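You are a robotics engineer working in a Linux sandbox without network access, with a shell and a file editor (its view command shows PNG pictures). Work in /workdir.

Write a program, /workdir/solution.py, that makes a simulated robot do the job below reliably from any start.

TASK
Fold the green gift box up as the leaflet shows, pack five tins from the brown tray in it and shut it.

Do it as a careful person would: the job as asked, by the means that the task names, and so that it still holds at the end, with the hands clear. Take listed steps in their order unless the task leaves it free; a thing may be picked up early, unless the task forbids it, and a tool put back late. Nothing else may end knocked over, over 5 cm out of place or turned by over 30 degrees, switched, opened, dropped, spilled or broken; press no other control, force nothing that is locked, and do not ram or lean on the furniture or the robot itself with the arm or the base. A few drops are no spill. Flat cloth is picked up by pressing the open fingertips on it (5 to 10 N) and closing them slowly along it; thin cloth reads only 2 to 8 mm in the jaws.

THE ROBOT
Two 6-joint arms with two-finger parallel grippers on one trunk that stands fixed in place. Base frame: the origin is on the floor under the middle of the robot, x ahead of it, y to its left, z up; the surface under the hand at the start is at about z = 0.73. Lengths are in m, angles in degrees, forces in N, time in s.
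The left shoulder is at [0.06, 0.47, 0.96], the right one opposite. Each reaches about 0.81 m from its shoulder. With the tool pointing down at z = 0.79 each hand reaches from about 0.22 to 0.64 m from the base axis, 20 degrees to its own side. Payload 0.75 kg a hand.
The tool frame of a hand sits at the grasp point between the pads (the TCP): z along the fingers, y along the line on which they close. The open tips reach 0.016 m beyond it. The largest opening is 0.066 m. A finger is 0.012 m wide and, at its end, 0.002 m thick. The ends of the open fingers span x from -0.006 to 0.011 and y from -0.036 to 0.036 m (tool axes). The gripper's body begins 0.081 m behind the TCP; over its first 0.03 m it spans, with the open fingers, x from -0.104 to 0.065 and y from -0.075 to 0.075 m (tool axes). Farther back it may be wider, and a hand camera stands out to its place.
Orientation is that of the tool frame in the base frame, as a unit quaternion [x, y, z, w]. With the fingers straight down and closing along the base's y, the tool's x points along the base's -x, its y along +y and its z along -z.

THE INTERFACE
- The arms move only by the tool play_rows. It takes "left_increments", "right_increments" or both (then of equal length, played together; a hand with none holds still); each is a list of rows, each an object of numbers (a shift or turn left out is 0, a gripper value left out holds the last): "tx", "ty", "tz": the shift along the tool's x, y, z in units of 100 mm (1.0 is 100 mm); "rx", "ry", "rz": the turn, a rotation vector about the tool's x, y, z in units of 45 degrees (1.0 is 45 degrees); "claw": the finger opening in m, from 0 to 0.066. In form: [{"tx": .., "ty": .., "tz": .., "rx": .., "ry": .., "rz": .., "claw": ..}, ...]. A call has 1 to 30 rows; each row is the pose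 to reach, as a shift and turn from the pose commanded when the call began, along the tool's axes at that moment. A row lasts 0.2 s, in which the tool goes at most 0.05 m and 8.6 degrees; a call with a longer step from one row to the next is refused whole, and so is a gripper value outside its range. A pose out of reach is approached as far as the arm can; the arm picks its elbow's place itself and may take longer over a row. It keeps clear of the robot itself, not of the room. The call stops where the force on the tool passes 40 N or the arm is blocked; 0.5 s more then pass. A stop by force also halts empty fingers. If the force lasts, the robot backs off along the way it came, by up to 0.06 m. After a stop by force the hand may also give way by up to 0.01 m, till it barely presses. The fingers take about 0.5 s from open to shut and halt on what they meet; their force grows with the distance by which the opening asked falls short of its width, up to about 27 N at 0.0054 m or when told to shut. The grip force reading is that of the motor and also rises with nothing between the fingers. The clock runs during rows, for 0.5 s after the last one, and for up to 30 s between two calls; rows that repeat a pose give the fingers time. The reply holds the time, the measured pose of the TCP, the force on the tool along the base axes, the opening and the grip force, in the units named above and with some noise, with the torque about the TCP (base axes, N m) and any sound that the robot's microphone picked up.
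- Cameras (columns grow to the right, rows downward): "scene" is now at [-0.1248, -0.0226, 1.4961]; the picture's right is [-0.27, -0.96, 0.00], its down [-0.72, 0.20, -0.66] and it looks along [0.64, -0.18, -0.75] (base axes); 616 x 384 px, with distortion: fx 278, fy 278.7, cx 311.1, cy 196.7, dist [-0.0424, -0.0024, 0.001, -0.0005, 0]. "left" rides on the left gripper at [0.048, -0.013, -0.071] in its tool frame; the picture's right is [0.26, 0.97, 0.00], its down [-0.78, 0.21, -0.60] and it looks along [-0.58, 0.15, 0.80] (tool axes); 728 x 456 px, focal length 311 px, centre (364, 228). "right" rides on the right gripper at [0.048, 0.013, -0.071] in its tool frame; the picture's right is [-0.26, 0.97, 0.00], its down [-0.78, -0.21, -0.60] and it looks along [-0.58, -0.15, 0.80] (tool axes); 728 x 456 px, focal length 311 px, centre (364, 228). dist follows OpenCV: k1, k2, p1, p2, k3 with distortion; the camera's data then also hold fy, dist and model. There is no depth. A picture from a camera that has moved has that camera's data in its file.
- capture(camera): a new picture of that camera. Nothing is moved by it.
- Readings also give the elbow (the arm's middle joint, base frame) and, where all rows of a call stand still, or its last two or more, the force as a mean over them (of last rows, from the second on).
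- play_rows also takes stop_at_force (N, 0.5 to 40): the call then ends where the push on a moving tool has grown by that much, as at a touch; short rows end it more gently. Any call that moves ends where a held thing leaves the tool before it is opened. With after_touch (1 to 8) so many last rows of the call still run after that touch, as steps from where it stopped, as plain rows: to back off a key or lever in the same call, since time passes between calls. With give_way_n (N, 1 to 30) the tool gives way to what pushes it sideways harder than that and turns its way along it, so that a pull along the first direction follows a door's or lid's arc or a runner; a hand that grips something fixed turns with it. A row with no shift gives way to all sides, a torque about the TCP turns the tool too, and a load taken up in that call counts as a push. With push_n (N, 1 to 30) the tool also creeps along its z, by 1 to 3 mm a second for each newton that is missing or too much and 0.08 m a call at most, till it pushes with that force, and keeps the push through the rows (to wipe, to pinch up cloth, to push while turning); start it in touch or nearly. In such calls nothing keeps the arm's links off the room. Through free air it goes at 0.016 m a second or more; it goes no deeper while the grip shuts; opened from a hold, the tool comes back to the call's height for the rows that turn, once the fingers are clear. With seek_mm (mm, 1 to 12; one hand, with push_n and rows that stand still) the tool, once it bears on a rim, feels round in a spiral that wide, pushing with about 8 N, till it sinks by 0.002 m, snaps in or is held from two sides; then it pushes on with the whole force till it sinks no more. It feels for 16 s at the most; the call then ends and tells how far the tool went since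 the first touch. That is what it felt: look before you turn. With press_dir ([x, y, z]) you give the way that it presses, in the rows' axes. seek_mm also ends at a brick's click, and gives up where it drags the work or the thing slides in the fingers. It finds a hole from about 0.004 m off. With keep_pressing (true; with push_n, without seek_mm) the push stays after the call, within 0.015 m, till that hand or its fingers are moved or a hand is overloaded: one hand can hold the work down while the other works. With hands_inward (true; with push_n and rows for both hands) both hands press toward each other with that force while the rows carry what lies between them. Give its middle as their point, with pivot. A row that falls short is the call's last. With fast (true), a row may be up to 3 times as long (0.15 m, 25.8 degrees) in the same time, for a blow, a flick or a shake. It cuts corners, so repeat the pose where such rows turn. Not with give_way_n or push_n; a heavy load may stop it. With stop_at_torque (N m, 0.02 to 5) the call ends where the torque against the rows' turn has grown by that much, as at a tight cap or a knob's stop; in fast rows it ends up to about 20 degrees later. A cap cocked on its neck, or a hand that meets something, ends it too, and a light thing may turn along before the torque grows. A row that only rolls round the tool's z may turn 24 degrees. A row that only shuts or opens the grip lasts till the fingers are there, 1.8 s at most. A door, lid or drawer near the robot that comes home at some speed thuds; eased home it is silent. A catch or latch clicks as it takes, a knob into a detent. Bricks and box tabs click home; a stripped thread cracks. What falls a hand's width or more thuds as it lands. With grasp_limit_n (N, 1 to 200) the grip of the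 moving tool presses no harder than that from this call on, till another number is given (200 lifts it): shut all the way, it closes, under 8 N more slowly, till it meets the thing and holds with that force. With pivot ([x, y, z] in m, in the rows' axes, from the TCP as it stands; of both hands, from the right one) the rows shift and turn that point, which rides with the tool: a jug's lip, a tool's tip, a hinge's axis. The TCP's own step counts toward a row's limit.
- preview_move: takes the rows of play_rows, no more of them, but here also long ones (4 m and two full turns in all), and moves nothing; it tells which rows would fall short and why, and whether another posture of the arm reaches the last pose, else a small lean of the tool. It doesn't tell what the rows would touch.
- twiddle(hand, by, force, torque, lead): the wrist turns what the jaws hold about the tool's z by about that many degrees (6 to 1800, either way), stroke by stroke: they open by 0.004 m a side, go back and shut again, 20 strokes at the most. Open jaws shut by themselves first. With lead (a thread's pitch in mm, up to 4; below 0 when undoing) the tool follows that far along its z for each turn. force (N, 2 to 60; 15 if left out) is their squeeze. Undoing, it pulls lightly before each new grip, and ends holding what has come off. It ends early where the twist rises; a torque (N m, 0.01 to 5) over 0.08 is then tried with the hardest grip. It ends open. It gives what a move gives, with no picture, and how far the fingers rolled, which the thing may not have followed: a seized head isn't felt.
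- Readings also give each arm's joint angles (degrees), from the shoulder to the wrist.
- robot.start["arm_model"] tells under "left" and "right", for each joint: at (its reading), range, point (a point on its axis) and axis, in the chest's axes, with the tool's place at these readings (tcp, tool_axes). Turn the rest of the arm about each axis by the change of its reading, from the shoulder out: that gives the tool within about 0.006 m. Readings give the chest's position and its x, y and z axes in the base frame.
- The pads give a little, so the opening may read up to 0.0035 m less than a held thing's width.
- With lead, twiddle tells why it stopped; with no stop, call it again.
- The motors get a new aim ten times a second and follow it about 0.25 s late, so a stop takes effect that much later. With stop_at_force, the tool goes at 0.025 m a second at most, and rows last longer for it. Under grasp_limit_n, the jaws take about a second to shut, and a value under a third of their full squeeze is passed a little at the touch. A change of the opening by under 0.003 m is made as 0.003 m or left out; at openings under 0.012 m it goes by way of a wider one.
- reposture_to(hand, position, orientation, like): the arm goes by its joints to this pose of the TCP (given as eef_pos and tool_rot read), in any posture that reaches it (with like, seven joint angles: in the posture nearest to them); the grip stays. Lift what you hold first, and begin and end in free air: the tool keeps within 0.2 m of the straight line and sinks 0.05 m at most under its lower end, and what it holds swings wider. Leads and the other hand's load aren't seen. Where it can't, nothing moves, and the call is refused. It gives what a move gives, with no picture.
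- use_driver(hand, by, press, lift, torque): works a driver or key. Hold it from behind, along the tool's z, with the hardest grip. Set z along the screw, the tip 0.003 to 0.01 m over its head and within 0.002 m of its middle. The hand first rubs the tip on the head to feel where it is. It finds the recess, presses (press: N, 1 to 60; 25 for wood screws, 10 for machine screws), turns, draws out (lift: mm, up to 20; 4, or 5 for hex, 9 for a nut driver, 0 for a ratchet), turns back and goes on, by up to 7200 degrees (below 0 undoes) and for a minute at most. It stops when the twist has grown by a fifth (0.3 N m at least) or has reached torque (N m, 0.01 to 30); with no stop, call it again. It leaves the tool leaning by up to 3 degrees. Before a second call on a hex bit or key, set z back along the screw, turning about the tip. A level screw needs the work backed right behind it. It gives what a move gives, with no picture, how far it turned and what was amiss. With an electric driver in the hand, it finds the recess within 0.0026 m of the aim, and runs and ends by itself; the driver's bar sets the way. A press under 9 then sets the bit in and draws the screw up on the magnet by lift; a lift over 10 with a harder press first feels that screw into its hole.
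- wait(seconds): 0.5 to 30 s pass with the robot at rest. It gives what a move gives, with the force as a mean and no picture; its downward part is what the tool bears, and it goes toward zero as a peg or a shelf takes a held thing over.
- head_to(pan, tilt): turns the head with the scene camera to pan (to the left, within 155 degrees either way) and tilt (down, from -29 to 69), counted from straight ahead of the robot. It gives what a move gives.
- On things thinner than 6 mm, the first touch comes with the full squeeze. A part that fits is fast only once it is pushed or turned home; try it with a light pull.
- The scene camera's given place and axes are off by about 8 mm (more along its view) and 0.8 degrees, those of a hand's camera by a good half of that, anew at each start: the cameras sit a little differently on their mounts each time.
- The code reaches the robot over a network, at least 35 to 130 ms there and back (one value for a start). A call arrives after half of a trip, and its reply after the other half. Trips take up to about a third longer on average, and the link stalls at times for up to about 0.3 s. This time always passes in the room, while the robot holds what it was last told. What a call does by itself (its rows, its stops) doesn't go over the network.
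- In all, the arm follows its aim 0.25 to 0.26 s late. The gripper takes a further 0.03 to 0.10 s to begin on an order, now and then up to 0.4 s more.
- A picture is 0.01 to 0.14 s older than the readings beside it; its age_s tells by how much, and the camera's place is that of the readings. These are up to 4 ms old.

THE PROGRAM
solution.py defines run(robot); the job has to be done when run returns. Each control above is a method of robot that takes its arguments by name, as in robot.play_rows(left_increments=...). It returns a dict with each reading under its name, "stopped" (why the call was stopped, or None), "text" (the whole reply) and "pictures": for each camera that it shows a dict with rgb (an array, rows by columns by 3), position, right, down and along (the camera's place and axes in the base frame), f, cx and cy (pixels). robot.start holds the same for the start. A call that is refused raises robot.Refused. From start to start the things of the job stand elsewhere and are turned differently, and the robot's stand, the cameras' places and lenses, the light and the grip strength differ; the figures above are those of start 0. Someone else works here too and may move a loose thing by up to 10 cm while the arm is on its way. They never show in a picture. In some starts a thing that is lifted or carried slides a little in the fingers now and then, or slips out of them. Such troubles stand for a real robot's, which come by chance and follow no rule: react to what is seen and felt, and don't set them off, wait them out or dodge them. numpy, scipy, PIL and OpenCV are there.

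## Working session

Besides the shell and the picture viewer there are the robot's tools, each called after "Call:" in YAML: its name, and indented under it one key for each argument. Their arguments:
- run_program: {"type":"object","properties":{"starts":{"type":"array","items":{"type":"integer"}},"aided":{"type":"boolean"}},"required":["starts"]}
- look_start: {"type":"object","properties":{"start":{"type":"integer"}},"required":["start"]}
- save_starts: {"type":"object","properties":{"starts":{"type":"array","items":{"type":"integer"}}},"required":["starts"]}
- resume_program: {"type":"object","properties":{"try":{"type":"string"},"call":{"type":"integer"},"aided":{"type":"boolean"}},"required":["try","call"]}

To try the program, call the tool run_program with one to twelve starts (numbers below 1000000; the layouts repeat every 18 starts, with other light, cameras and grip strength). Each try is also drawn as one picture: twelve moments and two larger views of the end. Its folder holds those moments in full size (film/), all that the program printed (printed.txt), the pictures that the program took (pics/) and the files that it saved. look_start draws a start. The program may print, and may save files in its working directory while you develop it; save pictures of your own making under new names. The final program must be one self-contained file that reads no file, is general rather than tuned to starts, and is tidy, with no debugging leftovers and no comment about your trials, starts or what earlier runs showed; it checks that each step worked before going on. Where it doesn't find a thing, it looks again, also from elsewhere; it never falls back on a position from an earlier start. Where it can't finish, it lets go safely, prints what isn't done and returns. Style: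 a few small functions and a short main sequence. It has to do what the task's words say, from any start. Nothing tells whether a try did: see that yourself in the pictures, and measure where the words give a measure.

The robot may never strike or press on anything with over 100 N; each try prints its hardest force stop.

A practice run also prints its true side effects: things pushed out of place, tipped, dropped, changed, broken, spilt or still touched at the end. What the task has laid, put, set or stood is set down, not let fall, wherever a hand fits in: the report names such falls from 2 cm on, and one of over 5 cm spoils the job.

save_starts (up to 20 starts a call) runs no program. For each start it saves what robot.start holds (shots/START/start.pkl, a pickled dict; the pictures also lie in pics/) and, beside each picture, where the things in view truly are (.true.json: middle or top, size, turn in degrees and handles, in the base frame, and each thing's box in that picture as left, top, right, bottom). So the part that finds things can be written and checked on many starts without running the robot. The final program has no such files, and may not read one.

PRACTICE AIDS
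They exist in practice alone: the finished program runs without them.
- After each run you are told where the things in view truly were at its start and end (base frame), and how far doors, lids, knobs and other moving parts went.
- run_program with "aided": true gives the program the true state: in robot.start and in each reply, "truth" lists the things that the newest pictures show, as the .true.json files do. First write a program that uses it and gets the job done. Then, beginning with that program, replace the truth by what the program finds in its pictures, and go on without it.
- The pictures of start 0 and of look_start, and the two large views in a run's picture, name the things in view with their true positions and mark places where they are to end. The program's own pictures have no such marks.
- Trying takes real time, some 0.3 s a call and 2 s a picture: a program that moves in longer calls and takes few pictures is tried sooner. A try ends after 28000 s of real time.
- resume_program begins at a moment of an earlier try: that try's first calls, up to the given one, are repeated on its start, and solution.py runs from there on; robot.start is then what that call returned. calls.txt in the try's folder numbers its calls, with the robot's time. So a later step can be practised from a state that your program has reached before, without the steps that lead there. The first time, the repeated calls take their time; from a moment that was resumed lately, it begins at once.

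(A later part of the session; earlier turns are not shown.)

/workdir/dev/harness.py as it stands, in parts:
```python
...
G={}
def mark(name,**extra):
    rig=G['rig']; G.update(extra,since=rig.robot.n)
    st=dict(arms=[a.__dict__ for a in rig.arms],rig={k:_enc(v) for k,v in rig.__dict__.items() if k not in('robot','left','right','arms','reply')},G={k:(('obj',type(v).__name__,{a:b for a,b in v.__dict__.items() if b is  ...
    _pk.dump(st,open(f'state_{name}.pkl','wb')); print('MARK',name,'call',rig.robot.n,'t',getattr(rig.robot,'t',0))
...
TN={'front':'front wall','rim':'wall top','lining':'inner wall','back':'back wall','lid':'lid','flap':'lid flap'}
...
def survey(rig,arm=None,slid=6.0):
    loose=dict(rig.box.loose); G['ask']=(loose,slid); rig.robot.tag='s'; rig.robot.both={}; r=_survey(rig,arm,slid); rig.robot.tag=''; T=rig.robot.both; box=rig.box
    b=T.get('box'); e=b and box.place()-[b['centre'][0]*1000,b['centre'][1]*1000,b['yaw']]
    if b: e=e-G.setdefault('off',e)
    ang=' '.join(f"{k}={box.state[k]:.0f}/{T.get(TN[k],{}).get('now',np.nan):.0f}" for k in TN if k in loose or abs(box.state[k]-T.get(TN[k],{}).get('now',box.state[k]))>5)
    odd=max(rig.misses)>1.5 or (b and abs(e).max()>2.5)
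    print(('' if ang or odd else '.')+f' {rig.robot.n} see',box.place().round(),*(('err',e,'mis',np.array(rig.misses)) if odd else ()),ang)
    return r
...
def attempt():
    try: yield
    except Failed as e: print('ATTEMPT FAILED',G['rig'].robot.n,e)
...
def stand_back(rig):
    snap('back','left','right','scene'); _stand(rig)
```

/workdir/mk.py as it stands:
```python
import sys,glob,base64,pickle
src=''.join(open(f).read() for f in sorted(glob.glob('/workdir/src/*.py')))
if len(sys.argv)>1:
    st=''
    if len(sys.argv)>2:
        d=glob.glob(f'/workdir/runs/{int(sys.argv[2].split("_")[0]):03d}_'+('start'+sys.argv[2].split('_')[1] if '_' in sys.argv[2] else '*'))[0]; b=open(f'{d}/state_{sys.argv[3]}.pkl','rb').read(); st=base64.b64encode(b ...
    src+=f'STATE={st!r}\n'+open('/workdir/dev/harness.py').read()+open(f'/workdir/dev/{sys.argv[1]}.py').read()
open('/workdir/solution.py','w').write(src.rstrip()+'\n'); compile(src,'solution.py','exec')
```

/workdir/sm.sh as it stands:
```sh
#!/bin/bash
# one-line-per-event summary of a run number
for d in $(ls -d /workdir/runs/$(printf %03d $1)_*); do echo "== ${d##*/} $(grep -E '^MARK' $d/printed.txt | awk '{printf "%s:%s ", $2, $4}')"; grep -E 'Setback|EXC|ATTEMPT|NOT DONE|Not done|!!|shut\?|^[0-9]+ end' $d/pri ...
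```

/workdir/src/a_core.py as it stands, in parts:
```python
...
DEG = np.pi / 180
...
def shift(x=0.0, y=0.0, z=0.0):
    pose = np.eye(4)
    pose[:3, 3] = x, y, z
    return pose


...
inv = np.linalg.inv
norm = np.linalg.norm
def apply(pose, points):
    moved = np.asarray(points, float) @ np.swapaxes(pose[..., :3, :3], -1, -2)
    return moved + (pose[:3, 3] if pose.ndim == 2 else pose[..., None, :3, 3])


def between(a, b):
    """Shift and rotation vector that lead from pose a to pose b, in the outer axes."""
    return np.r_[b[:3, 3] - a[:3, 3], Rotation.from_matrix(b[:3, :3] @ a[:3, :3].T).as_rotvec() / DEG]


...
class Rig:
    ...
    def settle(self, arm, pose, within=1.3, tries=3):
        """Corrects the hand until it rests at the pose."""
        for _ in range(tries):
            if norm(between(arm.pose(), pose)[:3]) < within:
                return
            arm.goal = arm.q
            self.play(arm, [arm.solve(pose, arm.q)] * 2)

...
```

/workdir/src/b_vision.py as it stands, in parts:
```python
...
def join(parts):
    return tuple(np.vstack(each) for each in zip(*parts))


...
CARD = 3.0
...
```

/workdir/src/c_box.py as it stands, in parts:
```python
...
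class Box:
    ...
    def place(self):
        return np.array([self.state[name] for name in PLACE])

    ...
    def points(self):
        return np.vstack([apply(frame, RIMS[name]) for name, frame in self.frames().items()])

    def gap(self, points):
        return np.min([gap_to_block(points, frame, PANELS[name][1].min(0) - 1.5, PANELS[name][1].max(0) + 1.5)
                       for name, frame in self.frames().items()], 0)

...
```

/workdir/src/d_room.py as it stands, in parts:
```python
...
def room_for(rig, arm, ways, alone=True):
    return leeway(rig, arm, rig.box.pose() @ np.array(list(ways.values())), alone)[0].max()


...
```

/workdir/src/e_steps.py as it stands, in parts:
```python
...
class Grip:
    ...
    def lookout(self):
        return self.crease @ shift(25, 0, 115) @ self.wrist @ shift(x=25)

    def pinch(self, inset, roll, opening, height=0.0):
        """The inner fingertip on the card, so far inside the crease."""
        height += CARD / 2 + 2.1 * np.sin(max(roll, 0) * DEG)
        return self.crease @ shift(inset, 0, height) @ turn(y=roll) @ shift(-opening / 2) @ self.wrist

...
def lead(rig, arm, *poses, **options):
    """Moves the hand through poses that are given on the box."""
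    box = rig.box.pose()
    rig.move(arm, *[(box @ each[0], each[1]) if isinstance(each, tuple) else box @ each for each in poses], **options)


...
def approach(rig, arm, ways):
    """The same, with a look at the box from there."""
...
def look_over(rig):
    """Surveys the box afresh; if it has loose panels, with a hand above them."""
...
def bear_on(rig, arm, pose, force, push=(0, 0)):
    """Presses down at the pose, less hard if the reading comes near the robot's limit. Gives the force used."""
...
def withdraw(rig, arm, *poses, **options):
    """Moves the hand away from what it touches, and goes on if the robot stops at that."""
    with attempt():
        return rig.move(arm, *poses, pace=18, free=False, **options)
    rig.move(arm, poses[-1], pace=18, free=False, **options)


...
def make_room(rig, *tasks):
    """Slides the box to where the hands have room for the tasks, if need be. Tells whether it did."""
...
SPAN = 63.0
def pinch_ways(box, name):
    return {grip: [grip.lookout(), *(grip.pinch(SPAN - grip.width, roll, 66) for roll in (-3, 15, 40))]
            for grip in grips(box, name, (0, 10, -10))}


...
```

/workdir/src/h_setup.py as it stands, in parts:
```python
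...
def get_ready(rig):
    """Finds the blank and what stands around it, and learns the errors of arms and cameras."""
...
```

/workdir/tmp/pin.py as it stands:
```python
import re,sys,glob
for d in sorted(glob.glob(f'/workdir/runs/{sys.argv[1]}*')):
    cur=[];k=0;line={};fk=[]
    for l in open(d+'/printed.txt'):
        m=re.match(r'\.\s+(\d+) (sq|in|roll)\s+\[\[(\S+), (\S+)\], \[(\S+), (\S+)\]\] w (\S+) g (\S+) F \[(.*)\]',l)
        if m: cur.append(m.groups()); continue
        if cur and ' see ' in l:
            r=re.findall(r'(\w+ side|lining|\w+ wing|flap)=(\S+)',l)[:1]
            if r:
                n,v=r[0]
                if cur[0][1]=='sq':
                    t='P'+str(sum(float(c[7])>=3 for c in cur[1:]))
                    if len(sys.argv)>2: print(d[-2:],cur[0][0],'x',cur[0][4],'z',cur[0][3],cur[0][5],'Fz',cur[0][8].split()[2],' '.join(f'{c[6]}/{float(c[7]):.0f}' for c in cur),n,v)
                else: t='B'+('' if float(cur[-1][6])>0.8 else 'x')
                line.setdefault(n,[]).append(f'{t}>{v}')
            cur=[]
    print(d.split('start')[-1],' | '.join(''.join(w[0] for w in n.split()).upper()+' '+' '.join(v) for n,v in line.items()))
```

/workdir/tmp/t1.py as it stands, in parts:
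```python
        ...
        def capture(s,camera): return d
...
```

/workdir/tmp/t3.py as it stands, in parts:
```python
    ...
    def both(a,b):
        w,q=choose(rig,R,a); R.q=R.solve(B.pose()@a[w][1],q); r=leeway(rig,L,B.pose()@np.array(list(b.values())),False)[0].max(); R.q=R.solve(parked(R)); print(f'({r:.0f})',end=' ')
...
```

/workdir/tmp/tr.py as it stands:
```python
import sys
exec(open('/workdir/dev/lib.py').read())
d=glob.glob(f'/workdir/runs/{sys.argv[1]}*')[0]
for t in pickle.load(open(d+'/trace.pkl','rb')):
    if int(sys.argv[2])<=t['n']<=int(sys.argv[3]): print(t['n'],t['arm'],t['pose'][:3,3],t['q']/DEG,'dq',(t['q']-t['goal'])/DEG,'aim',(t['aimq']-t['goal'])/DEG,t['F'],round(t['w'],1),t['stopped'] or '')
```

Call:
run_program:
  starts: [3,5,7,9,10,13]
  aided: true

```text
start 3: the program ran to its end; ended at 381 s after 325 calls; force stops 0; side effects: none; picture: runs/057_start3/film.png
truly, at the start (base frame, m): green gift box middle [0.41, 0.059, 0.731], turned -3.0 degrees; tin middle [0.452, -0.301, 0.749], turned 127.0 degrees; green gift box inside top [0.41, 0.061, 0.733], turned -3.0 degrees; tin middle [0.509, -0.257, 0.749], turned 77.0 degrees; tin middle [0.395, -0.344, 0.749], turned 177.0 degrees; tin middle [0.443, -0.23, 0.749], turned 102.0 degrees; tin middle [0.386, -0.273, 0.749], turned 152.0 degrees; green gift box left side middle [0.299, 0.066, 0.731], turned to 0.0 degrees (shut 90.0, open 0.0); green gift box left front ear middle [0.292, -0.052, 0.731], turned to -0.0 degrees (shut 90.0, open 0.0); green gift box left back ear middle [0.306, 0.182, 0.731], turned to 0.0 degrees (shut 90.0, open 0.0); green gift box front wall middle [0.403, -0.058, 0.731], turned to -0.0 degrees (shut 90.0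, open 0.0); green gift box back wall middle [0.417, 0.175, 0.731], turned to -0.0 degrees (shut 90.0, open 0.0); brown tray middle [0.433, -0.276, 0.737], turned 127.0 degrees; green gift box wall top middle [0.401, -0.086, 0.731], turned to -0.0 degrees (shut 90.0, open 0.0); green gift box right side middle [0.522, 0.052, 0.731], turned to 0.0 degrees (shut 90.0, open 0.0); green gift box inner wall middle [0.4, -0.114, 0.731], turned to 0.0 degrees (shut 90.0, open 0.0)
truly, at the end (base frame, m): green gift box middle [0.432, 0.167, 0.732], turned -1.0 degrees; tin middle [0.452, -0.301, 0.749], turned 127.0 degrees; green gift box inside top [0.432, 0.169, 0.733], turned -1.0 degrees; tin middle [0.509, -0.257, 0.749], turned 77.0 degrees; tin middle [0.395, -0.344, 0.749], turned 177.0 degrees; tin middle [0.443, -0.23, 0.749], turned 102.0 degrees; tin middle [0.386, -0.273, 0.749], turned 152.0 degrees; green gift box left back ear middle [0.323, 0.286, 0.732], turned to 0.1 degrees (shut 90.0, open 0.0); green gift box left side middle [0.32, 0.169, 0.732], turned to 0.9 degrees (shut 90.0, open 0.0); green gift box back wall middle [0.434, 0.284, 0.732], turned to 0.0 degrees (shut 90.0, open 0.0); green gift box left lid wing middle [0.335, 0.401, 0.732], turned to 0.0 degrees (shut 90.0, open 0.0); green gift box lid middle [0.437, 0.395, 0.732], turned to -0.0 degrees (shut 90.0, open 0.0); green gift box right back ear middle [0.546, 0.281, 0.732], turned to 0.0 degrees (shut 90.0, open 0.0); green gift box left front ear middle [0.318, 0.052, 0.732], turned to 0.1 degrees (shut 90.0, open 0.0); green gift box right side middle [0.543, 0.165, 0.732], turned to 0.1 degrees (shut 90.0, open 0.0); green gift box front wall middle [0.429, 0.05, 0.732],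 turned to 0.1 degrees (shut 90.0, open 0.0)
truly, parts that move: green gift box left side turns from 90 (shut) to 0 (open) degrees: 0 at the start, 0 to 9.6 on the way, 0.9 at the end; green gift box left front ear turns from 90 (shut) to 0 (open) degrees: -0 at the start, -0 to 0.1 on the way, 0.1 at the end; green gift box left back ear turns from 90 (shut) to 0 (open) degrees: 0 at the start, 0 to 0.1 on the way, 0.1 at the end; green gift box front wall turns from 90 (shut) to 0 (open) degrees: -0 at the start, -0 to 0.2 on the way, 0.1 at the end; green gift box back wall turns from 90 (shut) to 0 (open) degrees: -0 at the start, -0 to 0.1 on the way, 0 at the end; green gift box wall top turns from 90 (shut) to 0 (open) degrees: -0 at the start, -0 to -0 on the way, 0 at the end; green gift box right side turns from 90 (shut) to 0 (open) degrees: 0 at the start, 0 to 0.1 on the way, 0.1 at the end; green gift box inner wall turns from 90 (shut) to 0 (open) degrees: 0 at the start, 0 to 0 on the way, 0 at the end
                                                                                                                                                                                                                                                                                                                                                                                                                                                                                                                                                                                                                                                                                                                                                                                                                                                                                                                                                                                                                                                                                                                                                                                                                                                                                                                                                                                                                  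                                                                                                                                                                                                                                                                                                                                                                                                                                                                                                                                                                                                                                                                                                                                                                                                                                                                                                                                                                                                                                                                                                                                                                                .

start 5: the program ran to its end; ended at 469 s after 351 calls; force stops 2, the hardest at 42 N; side effects: tea box is still touched; tea box left side is still touched; picture: runs/057_start5/film.png
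truly, at the start (base frame, m): green gift box middle [0.356, 0.345, 0.731], turned 27.0 degrees; tin middle [0.418, 0.015, 0.749], turned 20.0 degrees; green gift box inside top [0.355, 0.346, 0.733], turned 27.0 degrees; tin middle [0.382, -0.047, 0.749], turned -30.0 degrees; tin middle [0.418, -0.109, 0.749], turned -55.0 degrees; tin middle [0.346, -0.11, 0.749], turned -80.0 degrees; tin middle [0.454, -0.047, 0.749], turned -5.0 degrees; brown tray middle [0.409, -0.063, 0.737], turned -30.0 degrees; green gift box front wall middle [0.408, 0.24, 0.731], turned to -0.0 degrees (shut 90.0, open 0.0); green gift box wall top middle [0.421, 0.215, 0.731], turned to -0.0 degrees (shut 90.0, open 0.0); green gift box inner wall middle [0.433, 0.19, 0.731], turned to 0.0 degrees (shut 90.0, open 0.0); green gift box left front ear middle [0.309, 0.19, 0.731], turned to -0.0 degrees (shut 90.0, open 0.0); green gift box left side middle [0.256, 0.295, 0.731], turned to 0.0 degrees (shut 90.0, open 0.0); green gift box right front ear middle [0.508, 0.289, 0.731], turned to -0.0 degrees (shut 90.0, open 0.0); green gift box right side middle [0.456, 0.395, 0.731], turned to 0.0 degrees (shut 90.0, open 0.0); green gift box back wall middle [0.304, 0.449, 0.731], turned to -0.0 degrees (shut 90.0, open 0.0)
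truly, at the end (base frame, m): green gift box middle [0.397, 0.36, 0.732], turned 39.0 degrees; tin middle [0.418, 0.015, 0.749], turned 20.0 degrees; green gift box inside top [0.396, 0.361, 0.733], turned 39.0 degrees; tin middle [0.382, -0.047, 0.749], turned -30.0 degrees; tin middle [0.418, -0.109, 0.749], turned -55.0 degrees; tin middle [0.346, -0.11, 0.749], turned -80.0 degrees; tin middle [0.454, -0.047, 0.749], turned -5.0 degrees; green gift box left side middle [0.311, 0.289, 0.732], turned to 0.2 degrees (shut 90.0, open 0.0); green gift box left back ear middle [0.237, 0.38, 0.732], turned to 0.1 degrees (shut 90.0, open 0.0); green gift box back wall middle [0.324, 0.45, 0.732], turned to 0.0 degrees (shut 90.0, open 0.0); green gift box left front ear middle [0.385, 0.198, 0.732], turned to 0.6 degrees (shut 90.0, open 0.0); green gift box front wall middle [0.471, 0.269, 0.732], turned to 0.2 degrees (shut 90.0, open 0.0); green gift box right side middle [0.468, 0.417, 0.756], turned to 80.0 degrees (shut 90.0, open 0.0); green gift box right back ear middle [0.395, 0.507, 0.756], turned to -1.2 degrees (shut 90.0, open 0.0); green gift box lid middle [0.253, 0.537, 0.732], turned to -0.0 degrees (shut 90.0, open 0.0); green gift box wall top middle [0.489, 0.247, 0.732], turned to -0.0 degrees (shut 90.0, open 0.0)
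truly, parts that move: green gift box front wall turns from 90 (shut) to 0 (open) degrees: -0 at the start, -0 to 1 on the way, 0.2 at the end; green gift box wall top turns from 90 (shut) to 0 (open) degrees: -0 at the start, -0.1 to -0 on the way, -0 at the end; green gift box inner wall turns from 90 (shut) to 0 (open) degrees: 0 at the start, 0 to 0 on the way, -0 at the end; green gift box left front ear turns from 90 (shut) to 0 (open) degrees: -0 at the start, -0 to 0.9 on the way, 0.6 at the end; green gift box left side turns from 90 (shut) to 0 (open) degrees: 0 at the start, 0 to 0.8 on the way, 0.2 at the end; green gift box right front ear turns from 90 (shut) to 0 (open) degrees: -0 at the start, -1.2 to 0.2 on the way, -1.1 at the end; green gift box right side turns from 90 (shut) to 0 (open) degrees: 0 at the start, 0 to 135.2 on the way, 80 at the end; green gift box back wall turns from 90 (shut) to 0 (open) degrees: -0 at the start, -0.9 to -0 on the way, 0 at the end
                                                                                                                                                                                                                                                                                                                                                                                                                                                                                                                                                                                                                                                                                                                                                                                                                                                                                                                                                                                                                                                                                                                                                                                                                                                                                                                                                                                                                                                    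                                                                                                                                                                                                                                                                                                                                                                                                                                                                                                                                                                                                                                                                                                                                                                                                                                                                                                                                                                                                                                                                                                                                              .

start 7: the program ran to its end; ended at 1386 s after 931 calls; force stops 4, the hardest at 44 N; side effects: tea box right dust is still touched; picture: runs/057_start7/film.png
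truly, at the start (base frame, m): green gift box middle [0.421, 0.257, 0.731], turned -15.0 degrees; tin middle [0.37, -0.096, 0.749], turned 147.0 degrees; green gift box inside top [0.422, 0.258, 0.733], turned -15.0 degrees; tin middle [0.513, -0.078, 0.749], turned 47.0 degrees; tin middle [0.441, -0.087, 0.749], turned 97.0 degrees; tin middle [0.398, -0.03, 0.749], turned 122.0 degrees; tin middle [0.469, -0.021, 0.749], turned 72.0 degrees; brown tray middle [0.437, -0.056, 0.737], turned 97.0 degrees; green gift box inner wall middle [0.377, 0.09, 0.731], turned to 0.0 degrees (shut 90.0, open 0.0); green gift box front wall middle [0.392, 0.144, 0.731], turned to -0.0 degrees (shut 90.0, open 0.0); green gift box wall top middle [0.384, 0.117, 0.731], turned to -0.0 degrees (shut 90.0, open 0.0); green gift box left front ear middle [0.284, 0.172, 0.731], turned to -0.0 degrees (shut 90.0, open 0.0); green gift box left side middle [0.314, 0.285, 0.731], turned to 0.0 degrees (shut 90.0, open 0.0); green gift box right front ear middle [0.499, 0.115, 0.731], turned to -0.0 degrees (shut 90.0, open 0.0); green gift box right side middle [0.529, 0.228, 0.731], turned to 0.0 degrees (shut 90.0, open 0.0); green gift box back wall middle [0.451, 0.37, 0.731], turned to -0.0 degrees (shut 90.0, open 0.0)
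truly, at the end (base frame, m): green gift box middle [0.502, 0.295, 0.732], turned 36.0 degrees; tin middle [0.37, -0.096, 0.749], turned 147.0 degrees; green gift box inside top [0.501, 0.297, 0.733], turned 36.0 degrees; tin middle [0.513, -0.078, 0.749], turned 47.0 degrees; tin middle [0.441, -0.087, 0.749], turned 97.0 degrees; tin middle [0.398, -0.03, 0.749], turned 122.0 degrees; tin middle [0.469, -0.021, 0.749], turned 72.0 degrees; green gift box right lid wing middle [0.419, 0.522, 0.746], turned to 135.6 degrees (shut 90.0, open 0.0); green gift box lid middle [0.366, 0.479, 0.732], turned to -0.0 degrees (shut 90.0, open 0.0); green gift box right back ear middle [0.492, 0.411, 0.757], turned to 68.2 degrees (shut 90.0, open 0.0); green gift box back wall middle [0.432, 0.389, 0.732], turned to -0.0 degrees (shut 90.0, open 0.0); green gift box lid flap middle [0.303, 0.565, 0.732], turned to 0.4 degrees (shut 90.0, open 0.0); green gift box left back ear middle [0.394, 0.339, 0.757], turned to 67.0 degrees (shut 90.0, open 0.0); green gift box left lid wing middle [0.283, 0.421, 0.732], turned to 0.6 degrees (shut 90.0, open 0.0); green gift box right side middle [0.572, 0.347, 0.757], turned to 88.8 degrees (shut 90.0, open 0.0); green gift box left side middle [0.432, 0.244, 0.757], turned to 89.4 degrees (shut 90.0, open 0.0)
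truly, parts that move: green gift box inner wall turns from 90 (shut) to 0 (open) degrees: 0 at the start, -0.1 to 126.7 on the way, 97.6 at the end; green gift box front wall turns from 90 (shut) to 0 (open) degrees: -0 at the start, -1.4 to 91.5 on the way, 89.5 at the end; green gift box wall top turns from 90 (shut) to 0 (open) degrees: -0 at the start, -3.6 to 81.6 on the way, 81.5 at the end; green gift box left front ear turns from 90 (shut) to 0 (open) degrees: -0 at the start, -0.2 to 139.2 on the way, 89.6 at the end; green gift box left side turns from 90 (shut) to 0 (open) degrees: 0 at the start, 0 to 132.4 on the way, 89.4 at the end; green gift box right front ear turns from 90 (shut) to 0 (open) degrees: -0 at the start, -2 to 139.3 on the way, 89.6 at the end; green gift box right side turns from 90 (shut) to 0 (open) degrees: 0 at the start, 0 to 135.9 on the way, 88.8 at the end; green gift box back wall turns from 90 (shut) to 0 (open) degrees: -0 at the start, -1.6 to 0.5 on the way, -0 at the end
                                                                                                                                                                                                                                                                                                                                                                                                                                                                                                                                                                                                                                                                                                                                                                                                                                                                                                                                                                                                                                                                                                                                                                                                                                                                                                                                                                                                                     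                                                                                                                                                                                                                                                                                                                                                                                                                                                                                                                                                                                                                                                                                                                                                                                                                                                                                                                                                                                                                                                                                                                                                                             .

start 9: the program ran to its end; ended at 429 s after 354 calls; force stops 2, the hardest at 40 N; side effects: tea box is still touched; picture: runs/057_start9/film.png
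truly, at the start (base frame, m): green gift box middle [0.327, 0.263, 0.731], turned 4.0 degrees; tin middle [0.373, -0.025, 0.749], turned 28.0 degrees; green gift box inside top [0.327, 0.265, 0.733], turned 4.0 degrees; tin middle [0.345, -0.091, 0.749], turned -22.0 degrees; tin middle [0.417, -0.082, 0.749], turned 3.0 degrees; tin middle [0.389, -0.148, 0.749], turned -47.0 degrees; tin middle [0.318, -0.158, 0.749], turned -72.0 degrees; brown tray middle [0.374, -0.103, 0.737], turned -22.0 degrees; green gift box front wall middle [0.335, 0.147, 0.731], turned to -0.0 degrees (shut 90.0, open 0.0); green gift box right side middle [0.439, 0.271, 0.731], turned to 0.0 degrees (shut 90.0, open 0.0); green gift box wall top middle [0.337, 0.118, 0.731], turned to -0.0 degrees (shut 90.0, open 0.0); green gift box right front ear middle [0.446, 0.153, 0.731], turned to -0.0 degrees (shut 90.0, open 0.0); green gift box inner wall middle [0.339, 0.09, 0.731], turned to 0.0 degrees (shut 90.0, open 0.0); green gift box left side middle [0.216, 0.256, 0.731], turned to 0.0 degrees (shut 90.0, open 0.0); green gift box left front ear middle [0.224, 0.138, 0.731], turned to -0.0 degrees (shut 90.0, open 0.0); green gift box back wall middle [0.319, 0.38, 0.731], turned to -0.0 degrees (shut 90.0, open 0.0)
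truly, at the end (base frame, m): green gift box middle [0.317, 0.273, 0.731], turned -6.0 degrees; tin middle [0.373, -0.025, 0.749], turned 28.0 degrees; green gift box inside top [0.317, 0.275, 0.733], turned -6.0 degrees; tin middle [0.345, -0.091, 0.749], turned -22.0 degrees; tin middle [0.417, -0.082, 0.749], turned 3.0 degrees; tin middle [0.389, -0.148, 0.749], turned -47.0 degrees; tin middle [0.318, -0.158, 0.749], turned -72.0 degrees; green gift box back wall middle [0.329, 0.389, 0.732], turned to 0.0 degrees (shut 90.0, open 0.0); green gift box right side middle [0.428, 0.262, 0.732], turned to 0.3 degrees (shut 90.0, open 0.0); green gift box right back ear middle [0.44, 0.377, 0.732], turned to 0.1 degrees (shut 90.0, open 0.0); green gift box left side middle [0.206, 0.284, 0.732], turned to 0.0 degrees (shut 90.0, open 0.0); green gift box left back ear middle [0.218, 0.4, 0.732], turned to 0.1 degrees (shut 90.0, open 0.0); green gift box front wall middle [0.305, 0.157, 0.732], turned to 0.0 degrees (shut 90.0, open 0.0); green gift box lid middle [0.34, 0.5, 0.731], turned to -0.0 degrees (shut 90.0, open 0.0); green gift box wall top middle [0.302, 0.129, 0.732], turned to 0.0 degrees (shut 90.0, open 0.0); green gift box right front ear middle [0.416, 0.145, 0.732], turned to 0.1 degrees (shut 90.0, open 0.0)
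truly, parts that move: green gift box front wall turns from 90 (shut) to 0 (open) degrees: -0 at the start, -0 to 0.2 on the way, 0 at the end; green gift box right side turns from 90 (shut) to 0 (open) degrees: 0 at the start, 0 to 8.4 on the way, 0.3 at the end; green gift box wall top turns from 90 (shut) to 0 (open) degrees: -0 at the start, -0 to -0 on the way, 0 at the end; green gift box right front ear turns from 90 (shut) to 0 (open) degrees: -0 at the start, -0 to 0.1 on the way, 0.1 at the end; green gift box inner wall turns from 90 (shut) to 0 (open) degrees: 0 at the start, 0 to 0 on the way, 0 at the end; green gift box left side turns from 90 (shut) to 0 (open) degrees: 0 at the start, 0 to 0 on the way, 0 at the end; green gift box left front ear turns from 90 (shut) to 0 (open) degrees: -0 at the start, -0 to 0.1 on the way, 0 at the end; green gift box back wall turns from 90 (shut) to 0 (open) degrees: -0 at the start, -0 to -0 on the way, 0 at the end
                                                                                                                                                                                                                                                                                                                                                                                                                                                                                                                                                                                                                                                                                                                                                                                                                                                                                                                                                                                                                                                                                                                                                                                                                                                                                                                                                                                                                                                                    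                                                                                                                                                                                                                                                                                                                                                                                                                                                                                                                                                                                                                                                                                                                                                                                                                                                                                                                                                                                                                                                                                                                              .

start 10: the program ran to its end; ended at 379 s after 325 calls; force stops 0; side effects: none; picture: runs/057_start10/film.png
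truly, at the start (base frame, m): green gift box middle [0.364, 0.171, 0.731], turned 5.0 degrees; tin middle [0.504, -0.222, 0.749], turned -66.0 degrees; green gift box inside top [0.364, 0.173, 0.733], turned 5.0 degrees; tin middle [0.375, -0.159, 0.749], turned -166.0 degrees; tin middle [0.38, -0.23, 0.749], turned -141.0 degrees; tin middle [0.444, -0.262, 0.749], turned -91.0 degrees; tin middle [0.44, -0.191, 0.749], turned -116.0 degrees; brown tray middle [0.426, -0.218, 0.737], turned -116.0 degrees; green gift box front wall middle [0.373, 0.055, 0.731], turned to -0.0 degrees (shut 90.0, open 0.0); green gift box wall top middle [0.375, 0.026, 0.731], turned to -0.0 degrees (shut 90.0, open 0.0); green gift box left front ear middle [0.262, 0.045, 0.731], turned to -0.0 degrees (shut 90.0, open 0.0); green gift box left side middle [0.252, 0.162, 0.731], turned to 0.0 degrees (shut 90.0, open 0.0); green gift box inner wall middle [0.377, -0.002, 0.731], turned to 0.0 degrees (shut 90.0, open 0.0); green gift box right front ear middle [0.484, 0.063, 0.731], turned to -0.0 degrees (shut 90.0, open 0.0); green gift box right side middle [0.475, 0.18, 0.731], turned to 0.0 degrees (shut 90.0, open 0.0); green gift box back wall middle [0.354, 0.287, 0.731], turned to -0.0 degrees (shut 90.0, open 0.0)
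truly, at the end (base frame, m): green gift box middle [0.297, 0.275, 0.732], turned -2.0 degrees; tin middle [0.504, -0.222, 0.749], turned -66.0 degrees; green gift box inside top [0.297, 0.277, 0.733], turned -2.0 degrees; tin middle [0.375, -0.159, 0.749], turned -166.0 degrees; tin middle [0.38, -0.23, 0.749], turned -141.0 degrees; tin middle [0.444, -0.262, 0.749], turned -91.0 degrees; tin middle [0.44, -0.191, 0.749], turned -116.0 degrees; green gift box back wall middle [0.3, 0.392, 0.731], turned to -0.0 degrees (shut 90.0, open 0.0); green gift box right side middle [0.408, 0.272, 0.732], turned to 0.1 degrees (shut 90.0, open 0.0); green gift box left side middle [0.185, 0.279, 0.732], turned to 0.1 degrees (shut 90.0, open 0.0); green gift box right back ear middle [0.412, 0.388, 0.732], turned to 0.1 degrees (shut 90.0, open 0.0); green gift box left back ear middle [0.189, 0.395, 0.732], turned to 0.1 degrees (shut 90.0, open 0.0); green gift box front wall middle [0.293, 0.159, 0.732], turned to 0.1 degrees (shut 90.0, open 0.0); green gift box lid middle [0.304, 0.504, 0.731], turned to 0.0 degrees (shut 90.0, open 0.0); green gift box wall top middle [0.292, 0.13, 0.732], turned to -0.0 degrees (shut 90.0, open 0.0); green gift box right front ear middle [0.404, 0.154, 0.732], turned to 0.1 degrees (shut 90.0, open 0.0)
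truly, parts that move: green gift box front wall turns from 90 (shut) to 0 (open) degrees: -0 at the start, -0 to 0.2 on the way, 0.1 at the end; green gift box wall top turns from 90 (shut) to 0 (open) degrees: -0 at the start, -0 to -0 on the way, -0 at the end; green gift box left front ear turns from 90 (shut) to 0 (open) degrees: -0 at the start, -0 to -0 on the way, 0 at the end; green gift box left side turns from 90 (shut) to 0 (open) degrees: 0 at the start, 0 to 0.1 on the way, 0.1 at the end; green gift box inner wall turns from 90 (shut) to 0 (open) degrees: 0 at the start, 0 to 0 on the way, -0 at the end; green gift box right front ear turns from 90 (shut) to 0 (open) degrees: -0 at the start, -0 to 0.1 on the way, 0.1 at the end; green gift box right side turns from 90 (shut) to 0 (open) degrees: 0 at the start, 0 to 9 on the way, 0.1 at the end; green gift box back wall turns from 90 (shut) to 0 (open) degrees: -0 at the start, -0 to -0 on the way, -0 at the end
                                                                                                                                                                                                                                                                                                                                                                                                                                                                                                                                                                                                                                                                                                                                                                                                                                                                                                                                                                                                                                                                                                                                                                                                                                                                                                                                                                                                                                                              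                                                                                                                                                                                                                                                                                                                                                                                                                                                                                                                                                                                                                                                                                                                                                                                                                                                                                                                                                                                                                                                                                                                                    .

start 13: the program ran to its end; ended at 399 s after 325 calls; force stops 0; side effects: none; picture: runs/057_start13/film.png
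truly, at the start (base frame, m): green gift box middle [0.448, 0.116, 0.731], turned -19.0 degrees; tin middle [0.464, -0.324, 0.749], turned -89.0 degrees; green gift box inside top [0.449, 0.117, 0.733], turned -19.0 degrees; tin middle [0.534, -0.335, 0.749], turned -64.0 degrees; tin middle [0.554, -0.212, 0.749], turned 11.0 degrees; tin middle [0.58, -0.279, 0.749], turned -14.0 degrees; tin middle [0.509, -0.268, 0.749], turned -39.0 degrees; green gift box left front ear middle [0.304, 0.041, 0.731], turned to -0.0 degrees (shut 90.0, open 0.0); green gift box front wall middle [0.41, 0.005, 0.731], turned to -0.0 degrees (shut 90.0, open 0.0); green gift box left side middle [0.342, 0.152, 0.731], turned to 0.0 degrees (shut 90.0, open 0.0); green gift box wall top middle [0.401, -0.022, 0.731], turned to -0.0 degrees (shut 90.0, open 0.0); green gift box inner wall middle [0.392, -0.048, 0.731], turned to 0.0 degrees (shut 90.0, open 0.0); green gift box right front ear middle [0.515, -0.032, 0.731], turned to -0.0 degrees (shut 90.0, open 0.0); brown tray middle [0.533, -0.287, 0.737], turned -39.0 degrees; green gift box left back ear middle [0.38, 0.262, 0.731], turned to 0.0 degrees (shut 90.0, open 0.0); green gift box right side middle [0.554, 0.079, 0.731], turned to 0.0 degrees (shut 90.0, open 0.0)
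truly, at the end (base frame, m): green gift box middle [0.446, 0.252, 0.731], turned -10.0 degrees; tin middle [0.464, -0.324, 0.749], turned -89.0 degrees; green gift box inside top [0.446, 0.253, 0.733], turned -10.0 degrees; tin middle [0.534, -0.335, 0.749], turned -64.0 degrees; tin middle [0.554, -0.212, 0.749], turned 11.0 degrees; tin middle [0.58, -0.279, 0.749], turned -14.0 degrees; tin middle [0.509, -0.268, 0.749], turned -39.0 degrees; green gift box back wall middle [0.466, 0.367, 0.732], turned to 0.0 degrees (shut 90.0, open 0.0); green gift box right back ear middle [0.575, 0.347, 0.732], turned to 0.0 degrees (shut 90.0, open 0.0); green gift box right side middle [0.556, 0.233, 0.732], turned to 0.0 degrees (shut 90.0, open 0.0); green gift box left back ear middle [0.356, 0.385, 0.732], turned to 0.1 degrees (shut 90.0, open 0.0); green gift box left side middle [0.336, 0.271, 0.732], turned to 0.3 degrees (shut 90.0, open 0.0); green gift box lid middle [0.485, 0.477, 0.732], turned to -0.0 degrees (shut 90.0, open 0.0); green gift box front wall middle [0.425, 0.137, 0.732], turned to 0.0 degrees (shut 90.0, open 0.0); green gift box right lid wing middle [0.585, 0.463, 0.732], turned to 0.0 degrees (shut 90.0, open 0.0); green gift box left lid wing middle [0.385, 0.497, 0.732], turned to 0.0 degrees (shut 90.0, open 0.0)
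truly, parts that move: green gift box left front ear turns from 90 (shut) to 0 (open) degrees: -0 at the start, -0 to 0.1 on the way, 0 at the end; green gift box front wall turns from 90 (shut) to 0 (open) degrees: -0 at the start, -0 to 0.2 on the way, 0 at the end; green gift box left side turns from 90 (shut) to 0 (open) degrees: 0 at the start, 0 to 9.7 on the way, 0.3 at the end; green gift box wall top turns from 90 (shut) to 0 (open) degrees: -0 at the start, -0 to -0 on the way, -0 at the end; green gift box inner wall turns from 90 (shut) to 0 (open) degrees: 0 at the start, 0 to 0 on the way, -0 at the end; green gift box right front ear turns from 90 (shut) to 0 (open) degrees: -0 at the start, -0 to 0.2 on the way, 0.2 at the end; green gift box left back ear turns from 90 (shut) to 0 (open) degrees: 0 at the start, 0 to 0.1 on the way, 0.1 at the end; green gift box right side turns from 90 (shut) to 0 (open) degrees: 0 at the start, 0 to 0 on the way, 0 at the end
                                                                                                                                                                                                                                                                                                                                                                                                                                                                                                                                                                                                                                                                                                                                                                                                                                                                                                                                                                                                                                                                                                                                                                                                                                                                                                                                                                                                                                                             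                                                                                                                                                                                                                                                                                                                                                                                                                                                                                                                                                                                                                                                                                                                                                                                                                                                                                                                                                                                                                                                                                                                                     .
```

```bash
cd /workdir && ./sm.sh 57 5; python3 tmp/pin.py 057 | sed 's/>[-0-9]*\//>/g' | cut -c1-260; for s in 3 10 13; do python3 tmp/pin.py 057_start$s v | head -4 | cut -c1-110; done; grep -m1 -B4 -A9 ' sq ' runs/057_start10/printed.txt | cut -c1-120; python3 tmp/tr.py 057_start10 70 82 | cut -c1-200
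```

```text
== 057_start10 ready:64 
EXC run:1803 > experiment:1865 > carry_out:1734 > raise_sides:1710 > raise_panel:1259 > make_room:1167 > slide_box:1853 > slide_box:1151 > hold_down:1068 > approach:1034 
== 057_start13 ready:64 
Setback: the near side does not come up
EXC run:1803 > experiment:1865 > carry_out:1734 > raise_sides:1710 > raise_panel:1259 > make_room:1167 > slide_box:1853 > slide_box:1151 > hold_down:1068 > approach:1034 
== 057_start3 ready:64 
Setback: the near side does not come up
EXC run:1803 > experiment:1865 > carry_out:1734 > raise_sides:1710 > raise_panel:1267 > survey:1841 > survey:1006 > look:344 > g:1759 RuntimeError: step too long
== 057_start5 ready:90 
ATTEMPT FAILED 104 the left arm: stopped in row 2 (left hand): the force on the tool passed its limit at 40 N 
ATTEMPT FAILED 255 the left arm: stopped in row 7 (left hand): the force on the tool passed its limit at 42 N 
EXC run:1803 > experiment:1865 > carry_out:1734 > raise_sides:1710 > raise_panel:1263 > pinch_up:1204 > lead:987 > move:309 > _traced:1789 > play:269 > g:1759 RuntimeErro
== 057_start7 ready:64 sides:304 ears:411 front:670 
ATTEMPT FAILED 100 the left arm: stopped in row 2 (left hand): the force on the tool passed its limit at 44 N 
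ATTEMPT FAILED 153 the left arm: stopped in row 2 (left hand): the force on the tool passed its limit at 40 N 
ATTEMPT FAILED 427 the left arm: stopped in row 11 (left hand): the force on the tool passed its limit at 42 N 
Setback: the right arm: stopped in row 1 (right hand): the force on the tool passed its limit at 40 N 
Setback: the front wall is not between the fingers
== 057_start9 ready:93 
ATTEMPT FAILED 247 the left arm: stopped in row 3 (left hand): the force on the tool passed its limit at 40 N 
ATTEMPT FAILED 328 the left arm: stopped in row 2 (left hand): the force on the tool passed its limit at 40 N 
EXC run:1803 > experiment:1865 > carry_out:1734 > raise_sides:1710 > raise_panel:1259 > make_room:1167 > slide_box:1853 > slide_box:1152 > lead:987 > move:309 > _traced:1
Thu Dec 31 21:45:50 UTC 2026
10 FS P1>0 P1>0 P1>0 P1>0 P0>0 P1>0 P1>0 P1>0 P1>0 P1>0 P1>0
13 NS P0>1 P1>0 P1>0 P1>0 P1>0 P1>0 P1>0 P1>0 P1>0 P1>0 P1>0 P1>0 P1>0
3 NS P1>0 P1>0 P1>0 P1>0 P0>1 P1>0 P1>0 P1>0 P0>1 P1>0 P1>0 P0>1
5 FS P1>0 P1>0 P1>0 P1>0 P1>0 P1>0 P1>0 P3>9 B>29 B>80 | NS P0>1 P0>0
7 NS P1>0 P0>0 P1>0 P1>0 P2>3 P1>4 Bx>3 P4>14 B>78 B>78 B>78 B>78 | FS P4>15 | L P3>12 B>54 B>nan B>53 | FW P2>13 B>44 B>85 | NW P1>0 Bx>0 P1>0 P0>0 Bx>0 P1>0 Bx>0 P1>0 Bx>0 P1>0 P1>0 P0>1
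9 FS P1>0 P1>0 P1>0 P1>0 P1>0 P1>0 P1>0 P1>0 P1>0 P1>0 P1>0
t3 86 x 12.9 z -0.4 2.1 Fz 25 60.7/10 60.3/15 46.0/0 near side -1/0
t3 113 x 12.1 z -0.3 1.9 Fz 25 61.4/13 60.7/15 45.8/0 near side 1/0
t3 126 x 14.5 z -0.0 2.3 Fz 24 59.8/13 59.3/15 44.6/0 near side -0/0
t3 140 x 13.4 z -0.6 1.9 Fz 27 62.3/13 61.9/15 44.4/0 near side -0/0
10 76 x 19.0 z -0.4 2.6 Fz 20 57.6/8 51.8/15 43.8/0 far side 1/0
10 91 x 20.0 z -0.1 2.8 Fz 21 57.6/12 53.1/15 45.4/0 far side -0/0
10 106 x 16.7 z -0.0 2.9 Fz 18 58.9/8 51.8/15 44.8/0 far side -1/0
10 132 x 18.7 z -0.0 2.9 Fz 20 57.9/8 52.8/15 44.8/0 far side 0/0
13 86 x 13.3 z 0.1 2.6 Fz 29 62.1/12 47.0/0 near side 2/1
13 99 x 12.9 z 0.1 2.5 Fz 26 61.8/12 60.5/16 44.8/0 near side 2/0
13 127 x 13.2 z 0.3 2.8 Fz 23 61.0/15 60.5/15 44.6/0 near side 1/0
13 139 x 12.9 z 0.1 2.6 Fz 32 63.2/13 47.8/7 44.3/0 near side 1/0
MARK ready call 64 t 91.7
. 65 see [353. 169.   5.] 
. choose left 2  room 12.0 [-0. 58. 53.]
. 68 see [353. 170.   5.] 
.  76 sq     [[-38.5, -0.4], [19.0, 2.6]] w 57.6 g 8.2 F [15  0 20] 
.  77 sq     [[-31.6, 6.6], [20.1, 2.9]] w 51.8 g 15.1 F [18 -4 24] 
.  78 sq     [[-20.2, 12.1], [22.7, 3.1]] w 43.8 g 0.0 F [13 -2 27] 
 83 see [326. 167.   6.] far side=1/0
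. choose left 0  room 14.0 [-0. 59. 44.]
. 86 see [326. 168.   6.] 
.  91 sq     [[-37.5, -0.1], [20.0, 2.8]] w 57.6 g 12.3 F [13  1 21] 
.  92 sq     [[-32.1, 7.1], [20.8, 3.1]] w 53.1 g 15.4 F [14 -4 21] 
.  93 sq     [[-23.3, 13.3], [21.1, 3.4]] w 45.4 g 0.1 F [13 -3 23] 
 98 see [300. 167.   5.] far side=-0/0
70 left [453.1 232.4 738.1] [-31.9  41.7  87.9   2.1  50.8  56.7] dq [-0.3  0.1 -0.3  0.2  0.4 -0.1] aim [-0.   0.5 -0.6  0.8  0.5 -0.3] [-9.1, 4.2, 3.5] 65.9 
71 left [452.6 231.4 738.9] [-31.9  41.6  87.9   1.7  51.   56.7] dq [-0.3  0.1 -0.4 -0.2  0.6 -0.1] aim [-0.  -1.4  0.1  0.4 -0.1 -0.3] [5.2, -5.1, -6.1] 65.9 
72 left [454.6 231.3 740.3] [-31.9  41.4  88.    2.   50.5  56.7] dq [-0.3 -0.2 -0.3  0.1  0.1 -0. ] aim [-0.  -1.4  0.1  0.8 -0.1 -0.3] [4.2, -3.1, -6.2] 65.9 
73 left [452.4 233.5 731.8] [-31.9  42.2  88.4   2.1  49.7  56.6] dq [-0.3 -0.1  0.2  0.2  0.  -0.2] aim [-0.   0.9  0.3  0.7 -0.1 -0.3] [-5.8, 2.9, 10.9] 65.9 
74 left [452.4 233.5 731.5] [-31.7  42.2  88.4   1.7  49.6  57. ] dq [-0.1 -0.   0.2 -0.2 -0.1  0.2] aim [-0.   1.7  0.9  0.6 -0.2 -0.3] [-0.1, -0.3, 18.2] 65.9 
75 left [452.3 233.6 731.4] [-31.7  42.3  88.4   1.7  49.7  57. ] dq [-0.1 -0.   0.1 -0.2  0.   0.2] aim [-0.   2.8  1.4  0.6 -0.2 -0.3] [-5.1, 3.9, 27.0] 65.6 
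76 left [444.2 233.2 731.1] [-32.3  41.8  89.4   1.9  50.1  56. ] dq [-0.5 -0.1  0.5 -0.   0.7 -0.6] aim [-3.2  2.4  2.4 -0.4  1.5 -0.6] [15.1, -0.3, 19.7] 57.6 
77 left [440.2 233.  734.7] [-34.6  38.   96.5   8.   41.3  49.2] dq [-0.5  0.   0.3 -1.1  1.6 -0. ] aim [-2.9  2.3  2.4 -0.7  1.9 -0.6] [17.6, -3.6, 23.9] 51.8 
78 left [433.2 232.7 737.6] [-38.   34.8 103.5  19.5  33.3  36.4] dq [-1.1 -0.   0.3 -1.   2.4 -0.5] aim [-3.5  2.4  2.6 -1.2  2.1 -0.7] [13.4, -2.4, 26.6] 43.8 
79 left [431.2 232.7 757.2] [-38.2  32.2 103.5  18.4  36.4  37.5] dq [-0.2  0.  -0.  -0.1  0.5 -0.1] aim [-0.2 -1.2 -0.1  0.4  0.4 -0.3] [-0.3, 0.5, -6.8] 65.9 
80 left [432.  231.7 773.2] [-38.4  30.1 103.4  18.2  38.2  37.6] dq [-0.3 -0.1  0.   0.4  0.2 -0.9] aim [-0.2 -1.2 -0.5  0.4  0.4 -0.3] [0.1, 1.0, -6.5] 65.9 
81 left [406.9 253.2 847. ] [-33.5  20.7 101.    3.7  56.6  54. ] dq [-0.4 -0.1  0.   0.3 -0.2 -0.4] aim [-0.  -1.1 -0.5  0.4  0.4 -0.3] [0.3, -1.1, -6.2] 65.9 
```

```bash
cd /workdir && cat > dev/x18.py <<'E'
VAR={'base':{}, 'p0':dict(push=0), 'p0s10':dict(push=0,sq=10), 's10':dict(sq=10), 'p0s20':dict(push=0,sq=20), 'fast':dict(rows=3), 'slow':dict(rows=30),'p8s10':dict(push=8,sq=10)}
def trial(rig,arm,grip,push=4,sq=15,press=26,rows=12):
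    inset, raised = SPAN - grip.width, 0
    def rolled(roll):
        c, s = inset * np.cos(roll * DEG), inset * np.sin(roll * DEG)
        return grip.pinch(inset, roll, min(arm.width + 2, c + np.sqrt(grip.width**2 - (s + CARD / 2 + raised) ** 2)))
    above = grip.pinch(inset, -2.1, 66, 6); out=[]
    def note():
        P=inv(rig.box.pose()@grip.crease@shift(z=-1.5))@arm.pose(); t=apply(P,[(0,arm.width/2,0),(0,-arm.width/2,0)]); t=t[np.argsort(t[:,0])]
        out.append((round(arm.width,1),round(arm.squeeze),t.round(1).tolist(),arm.force.round().tolist()))
    lead(rig, arm, shift(z=15) @ above, above, claw=66, pace=20)
    rig.settle(arm, rig.box.pose() @ above); ang=None
    with attempt():
        press, push = bear_on(rig, arm, grip.pinch(inset, -2.1, 66), press), push * (rig.box.pose() @ grip.crease)[:2, 0]; note()
        lead(rig, arm, *[grip.pinch(inset, -2.1, SPAN - 2)] * 2, claw=46, grasp_limit_n=sq, press=press, push=push); note()
        for first, last, n in ((-1.5, 6, rows), (6.5, 10.5, max(rows*7//12,2))):
            press += min(0, 30 - norm(arm.force))
            lead(rig, arm, *map(rolled, np.linspace(first, last, n)), grasp_limit_n=sq, press=press, push=push); note()
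            if arm.squeeze < 3: break
        else:
            rig.robot.tag='held'; rig.robot.capture(camera='left'); rig.robot.tag=''; ang=rig.robot.truth.get(TN[grip.name],{}).get('now')
    pose = arm.pose()
    withdraw(rig, arm, (shift(z=3) @ pose, 66), (shift(z=12) @ pose, 66), (shift(z=30) @ pose, 66), grasp_limit_n=200)
    return out,ang
def experiment(rig):
    if not rig.box:
        get_ready(rig); mark('ready',next=1)
    G['budget']=500
    arm=rig.left; rng=np.random.default_rng(int(rig.box.place()[0]*7))
    for name in ["far side","near side"]:
        rig.box.state[name]=0
        for v in rng.permutation(list(VAR)):
            try:
                if room_for(rig,arm,pinch_ways(rig.box,name))<0 or rig.box.place()[0]<290 or rig.room.gap(rig.box.points()).min()<2: make_room(rig,(arm,pinch_ways(rig.box,name)))
                grip=approach(rig,arm,pinch_ways(rig.box,name)); b=rig.robot.both.get(TN[name],{}).get('now'); p=rig.box.pose()
                out,ang=trial(rig,arm,grip,**VAR[v])
                lead(rig, arm, grip.lookout(), claw=66, pace=25); survey(rig,arm)
                print('TRIAL',repr((name,str(v),b,ang,out,between(p,rig.box.pose())[[0,1,5]].round(1).tolist(),round(grip.crease[1,3]),round(float(np.degrees(np.arcsin(grip.wrist[1,2])))))).replace('np.float64',''))
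            except Failed as e:
                print('Setback',e); stand_back(rig); look_over(rig)
E
cat > tmp/tri.py <<'E'
import glob,sys
rows=[]
for d in sorted(glob.glob(f'/workdir/runs/{sys.argv[1]}*')):
    for l in open(d+'/printed.txt'):
        if l.startswith('TRIAL'): rows.append((d.split('start')[-1],*eval(l[6:])))
for v in dict.fromkeys(r[2] for r in rows):
    print(f'{v:6}',' '.join(f"{r[0]}{r[1][0]}({r[3]})"+('OK' if r[5][-1][1]>=3 and len(r[5])>=4 else f'x{len(r[5])-3}')+':'+'/'.join(f'{o[0]:.0f}' for o in r[5][1:] if o[1]>=3) for r in sorted(rows,key=lambda r:r[3] or 0) if r[2]==v))
E
python3 mk.py x18
```

```text
(no output)
```

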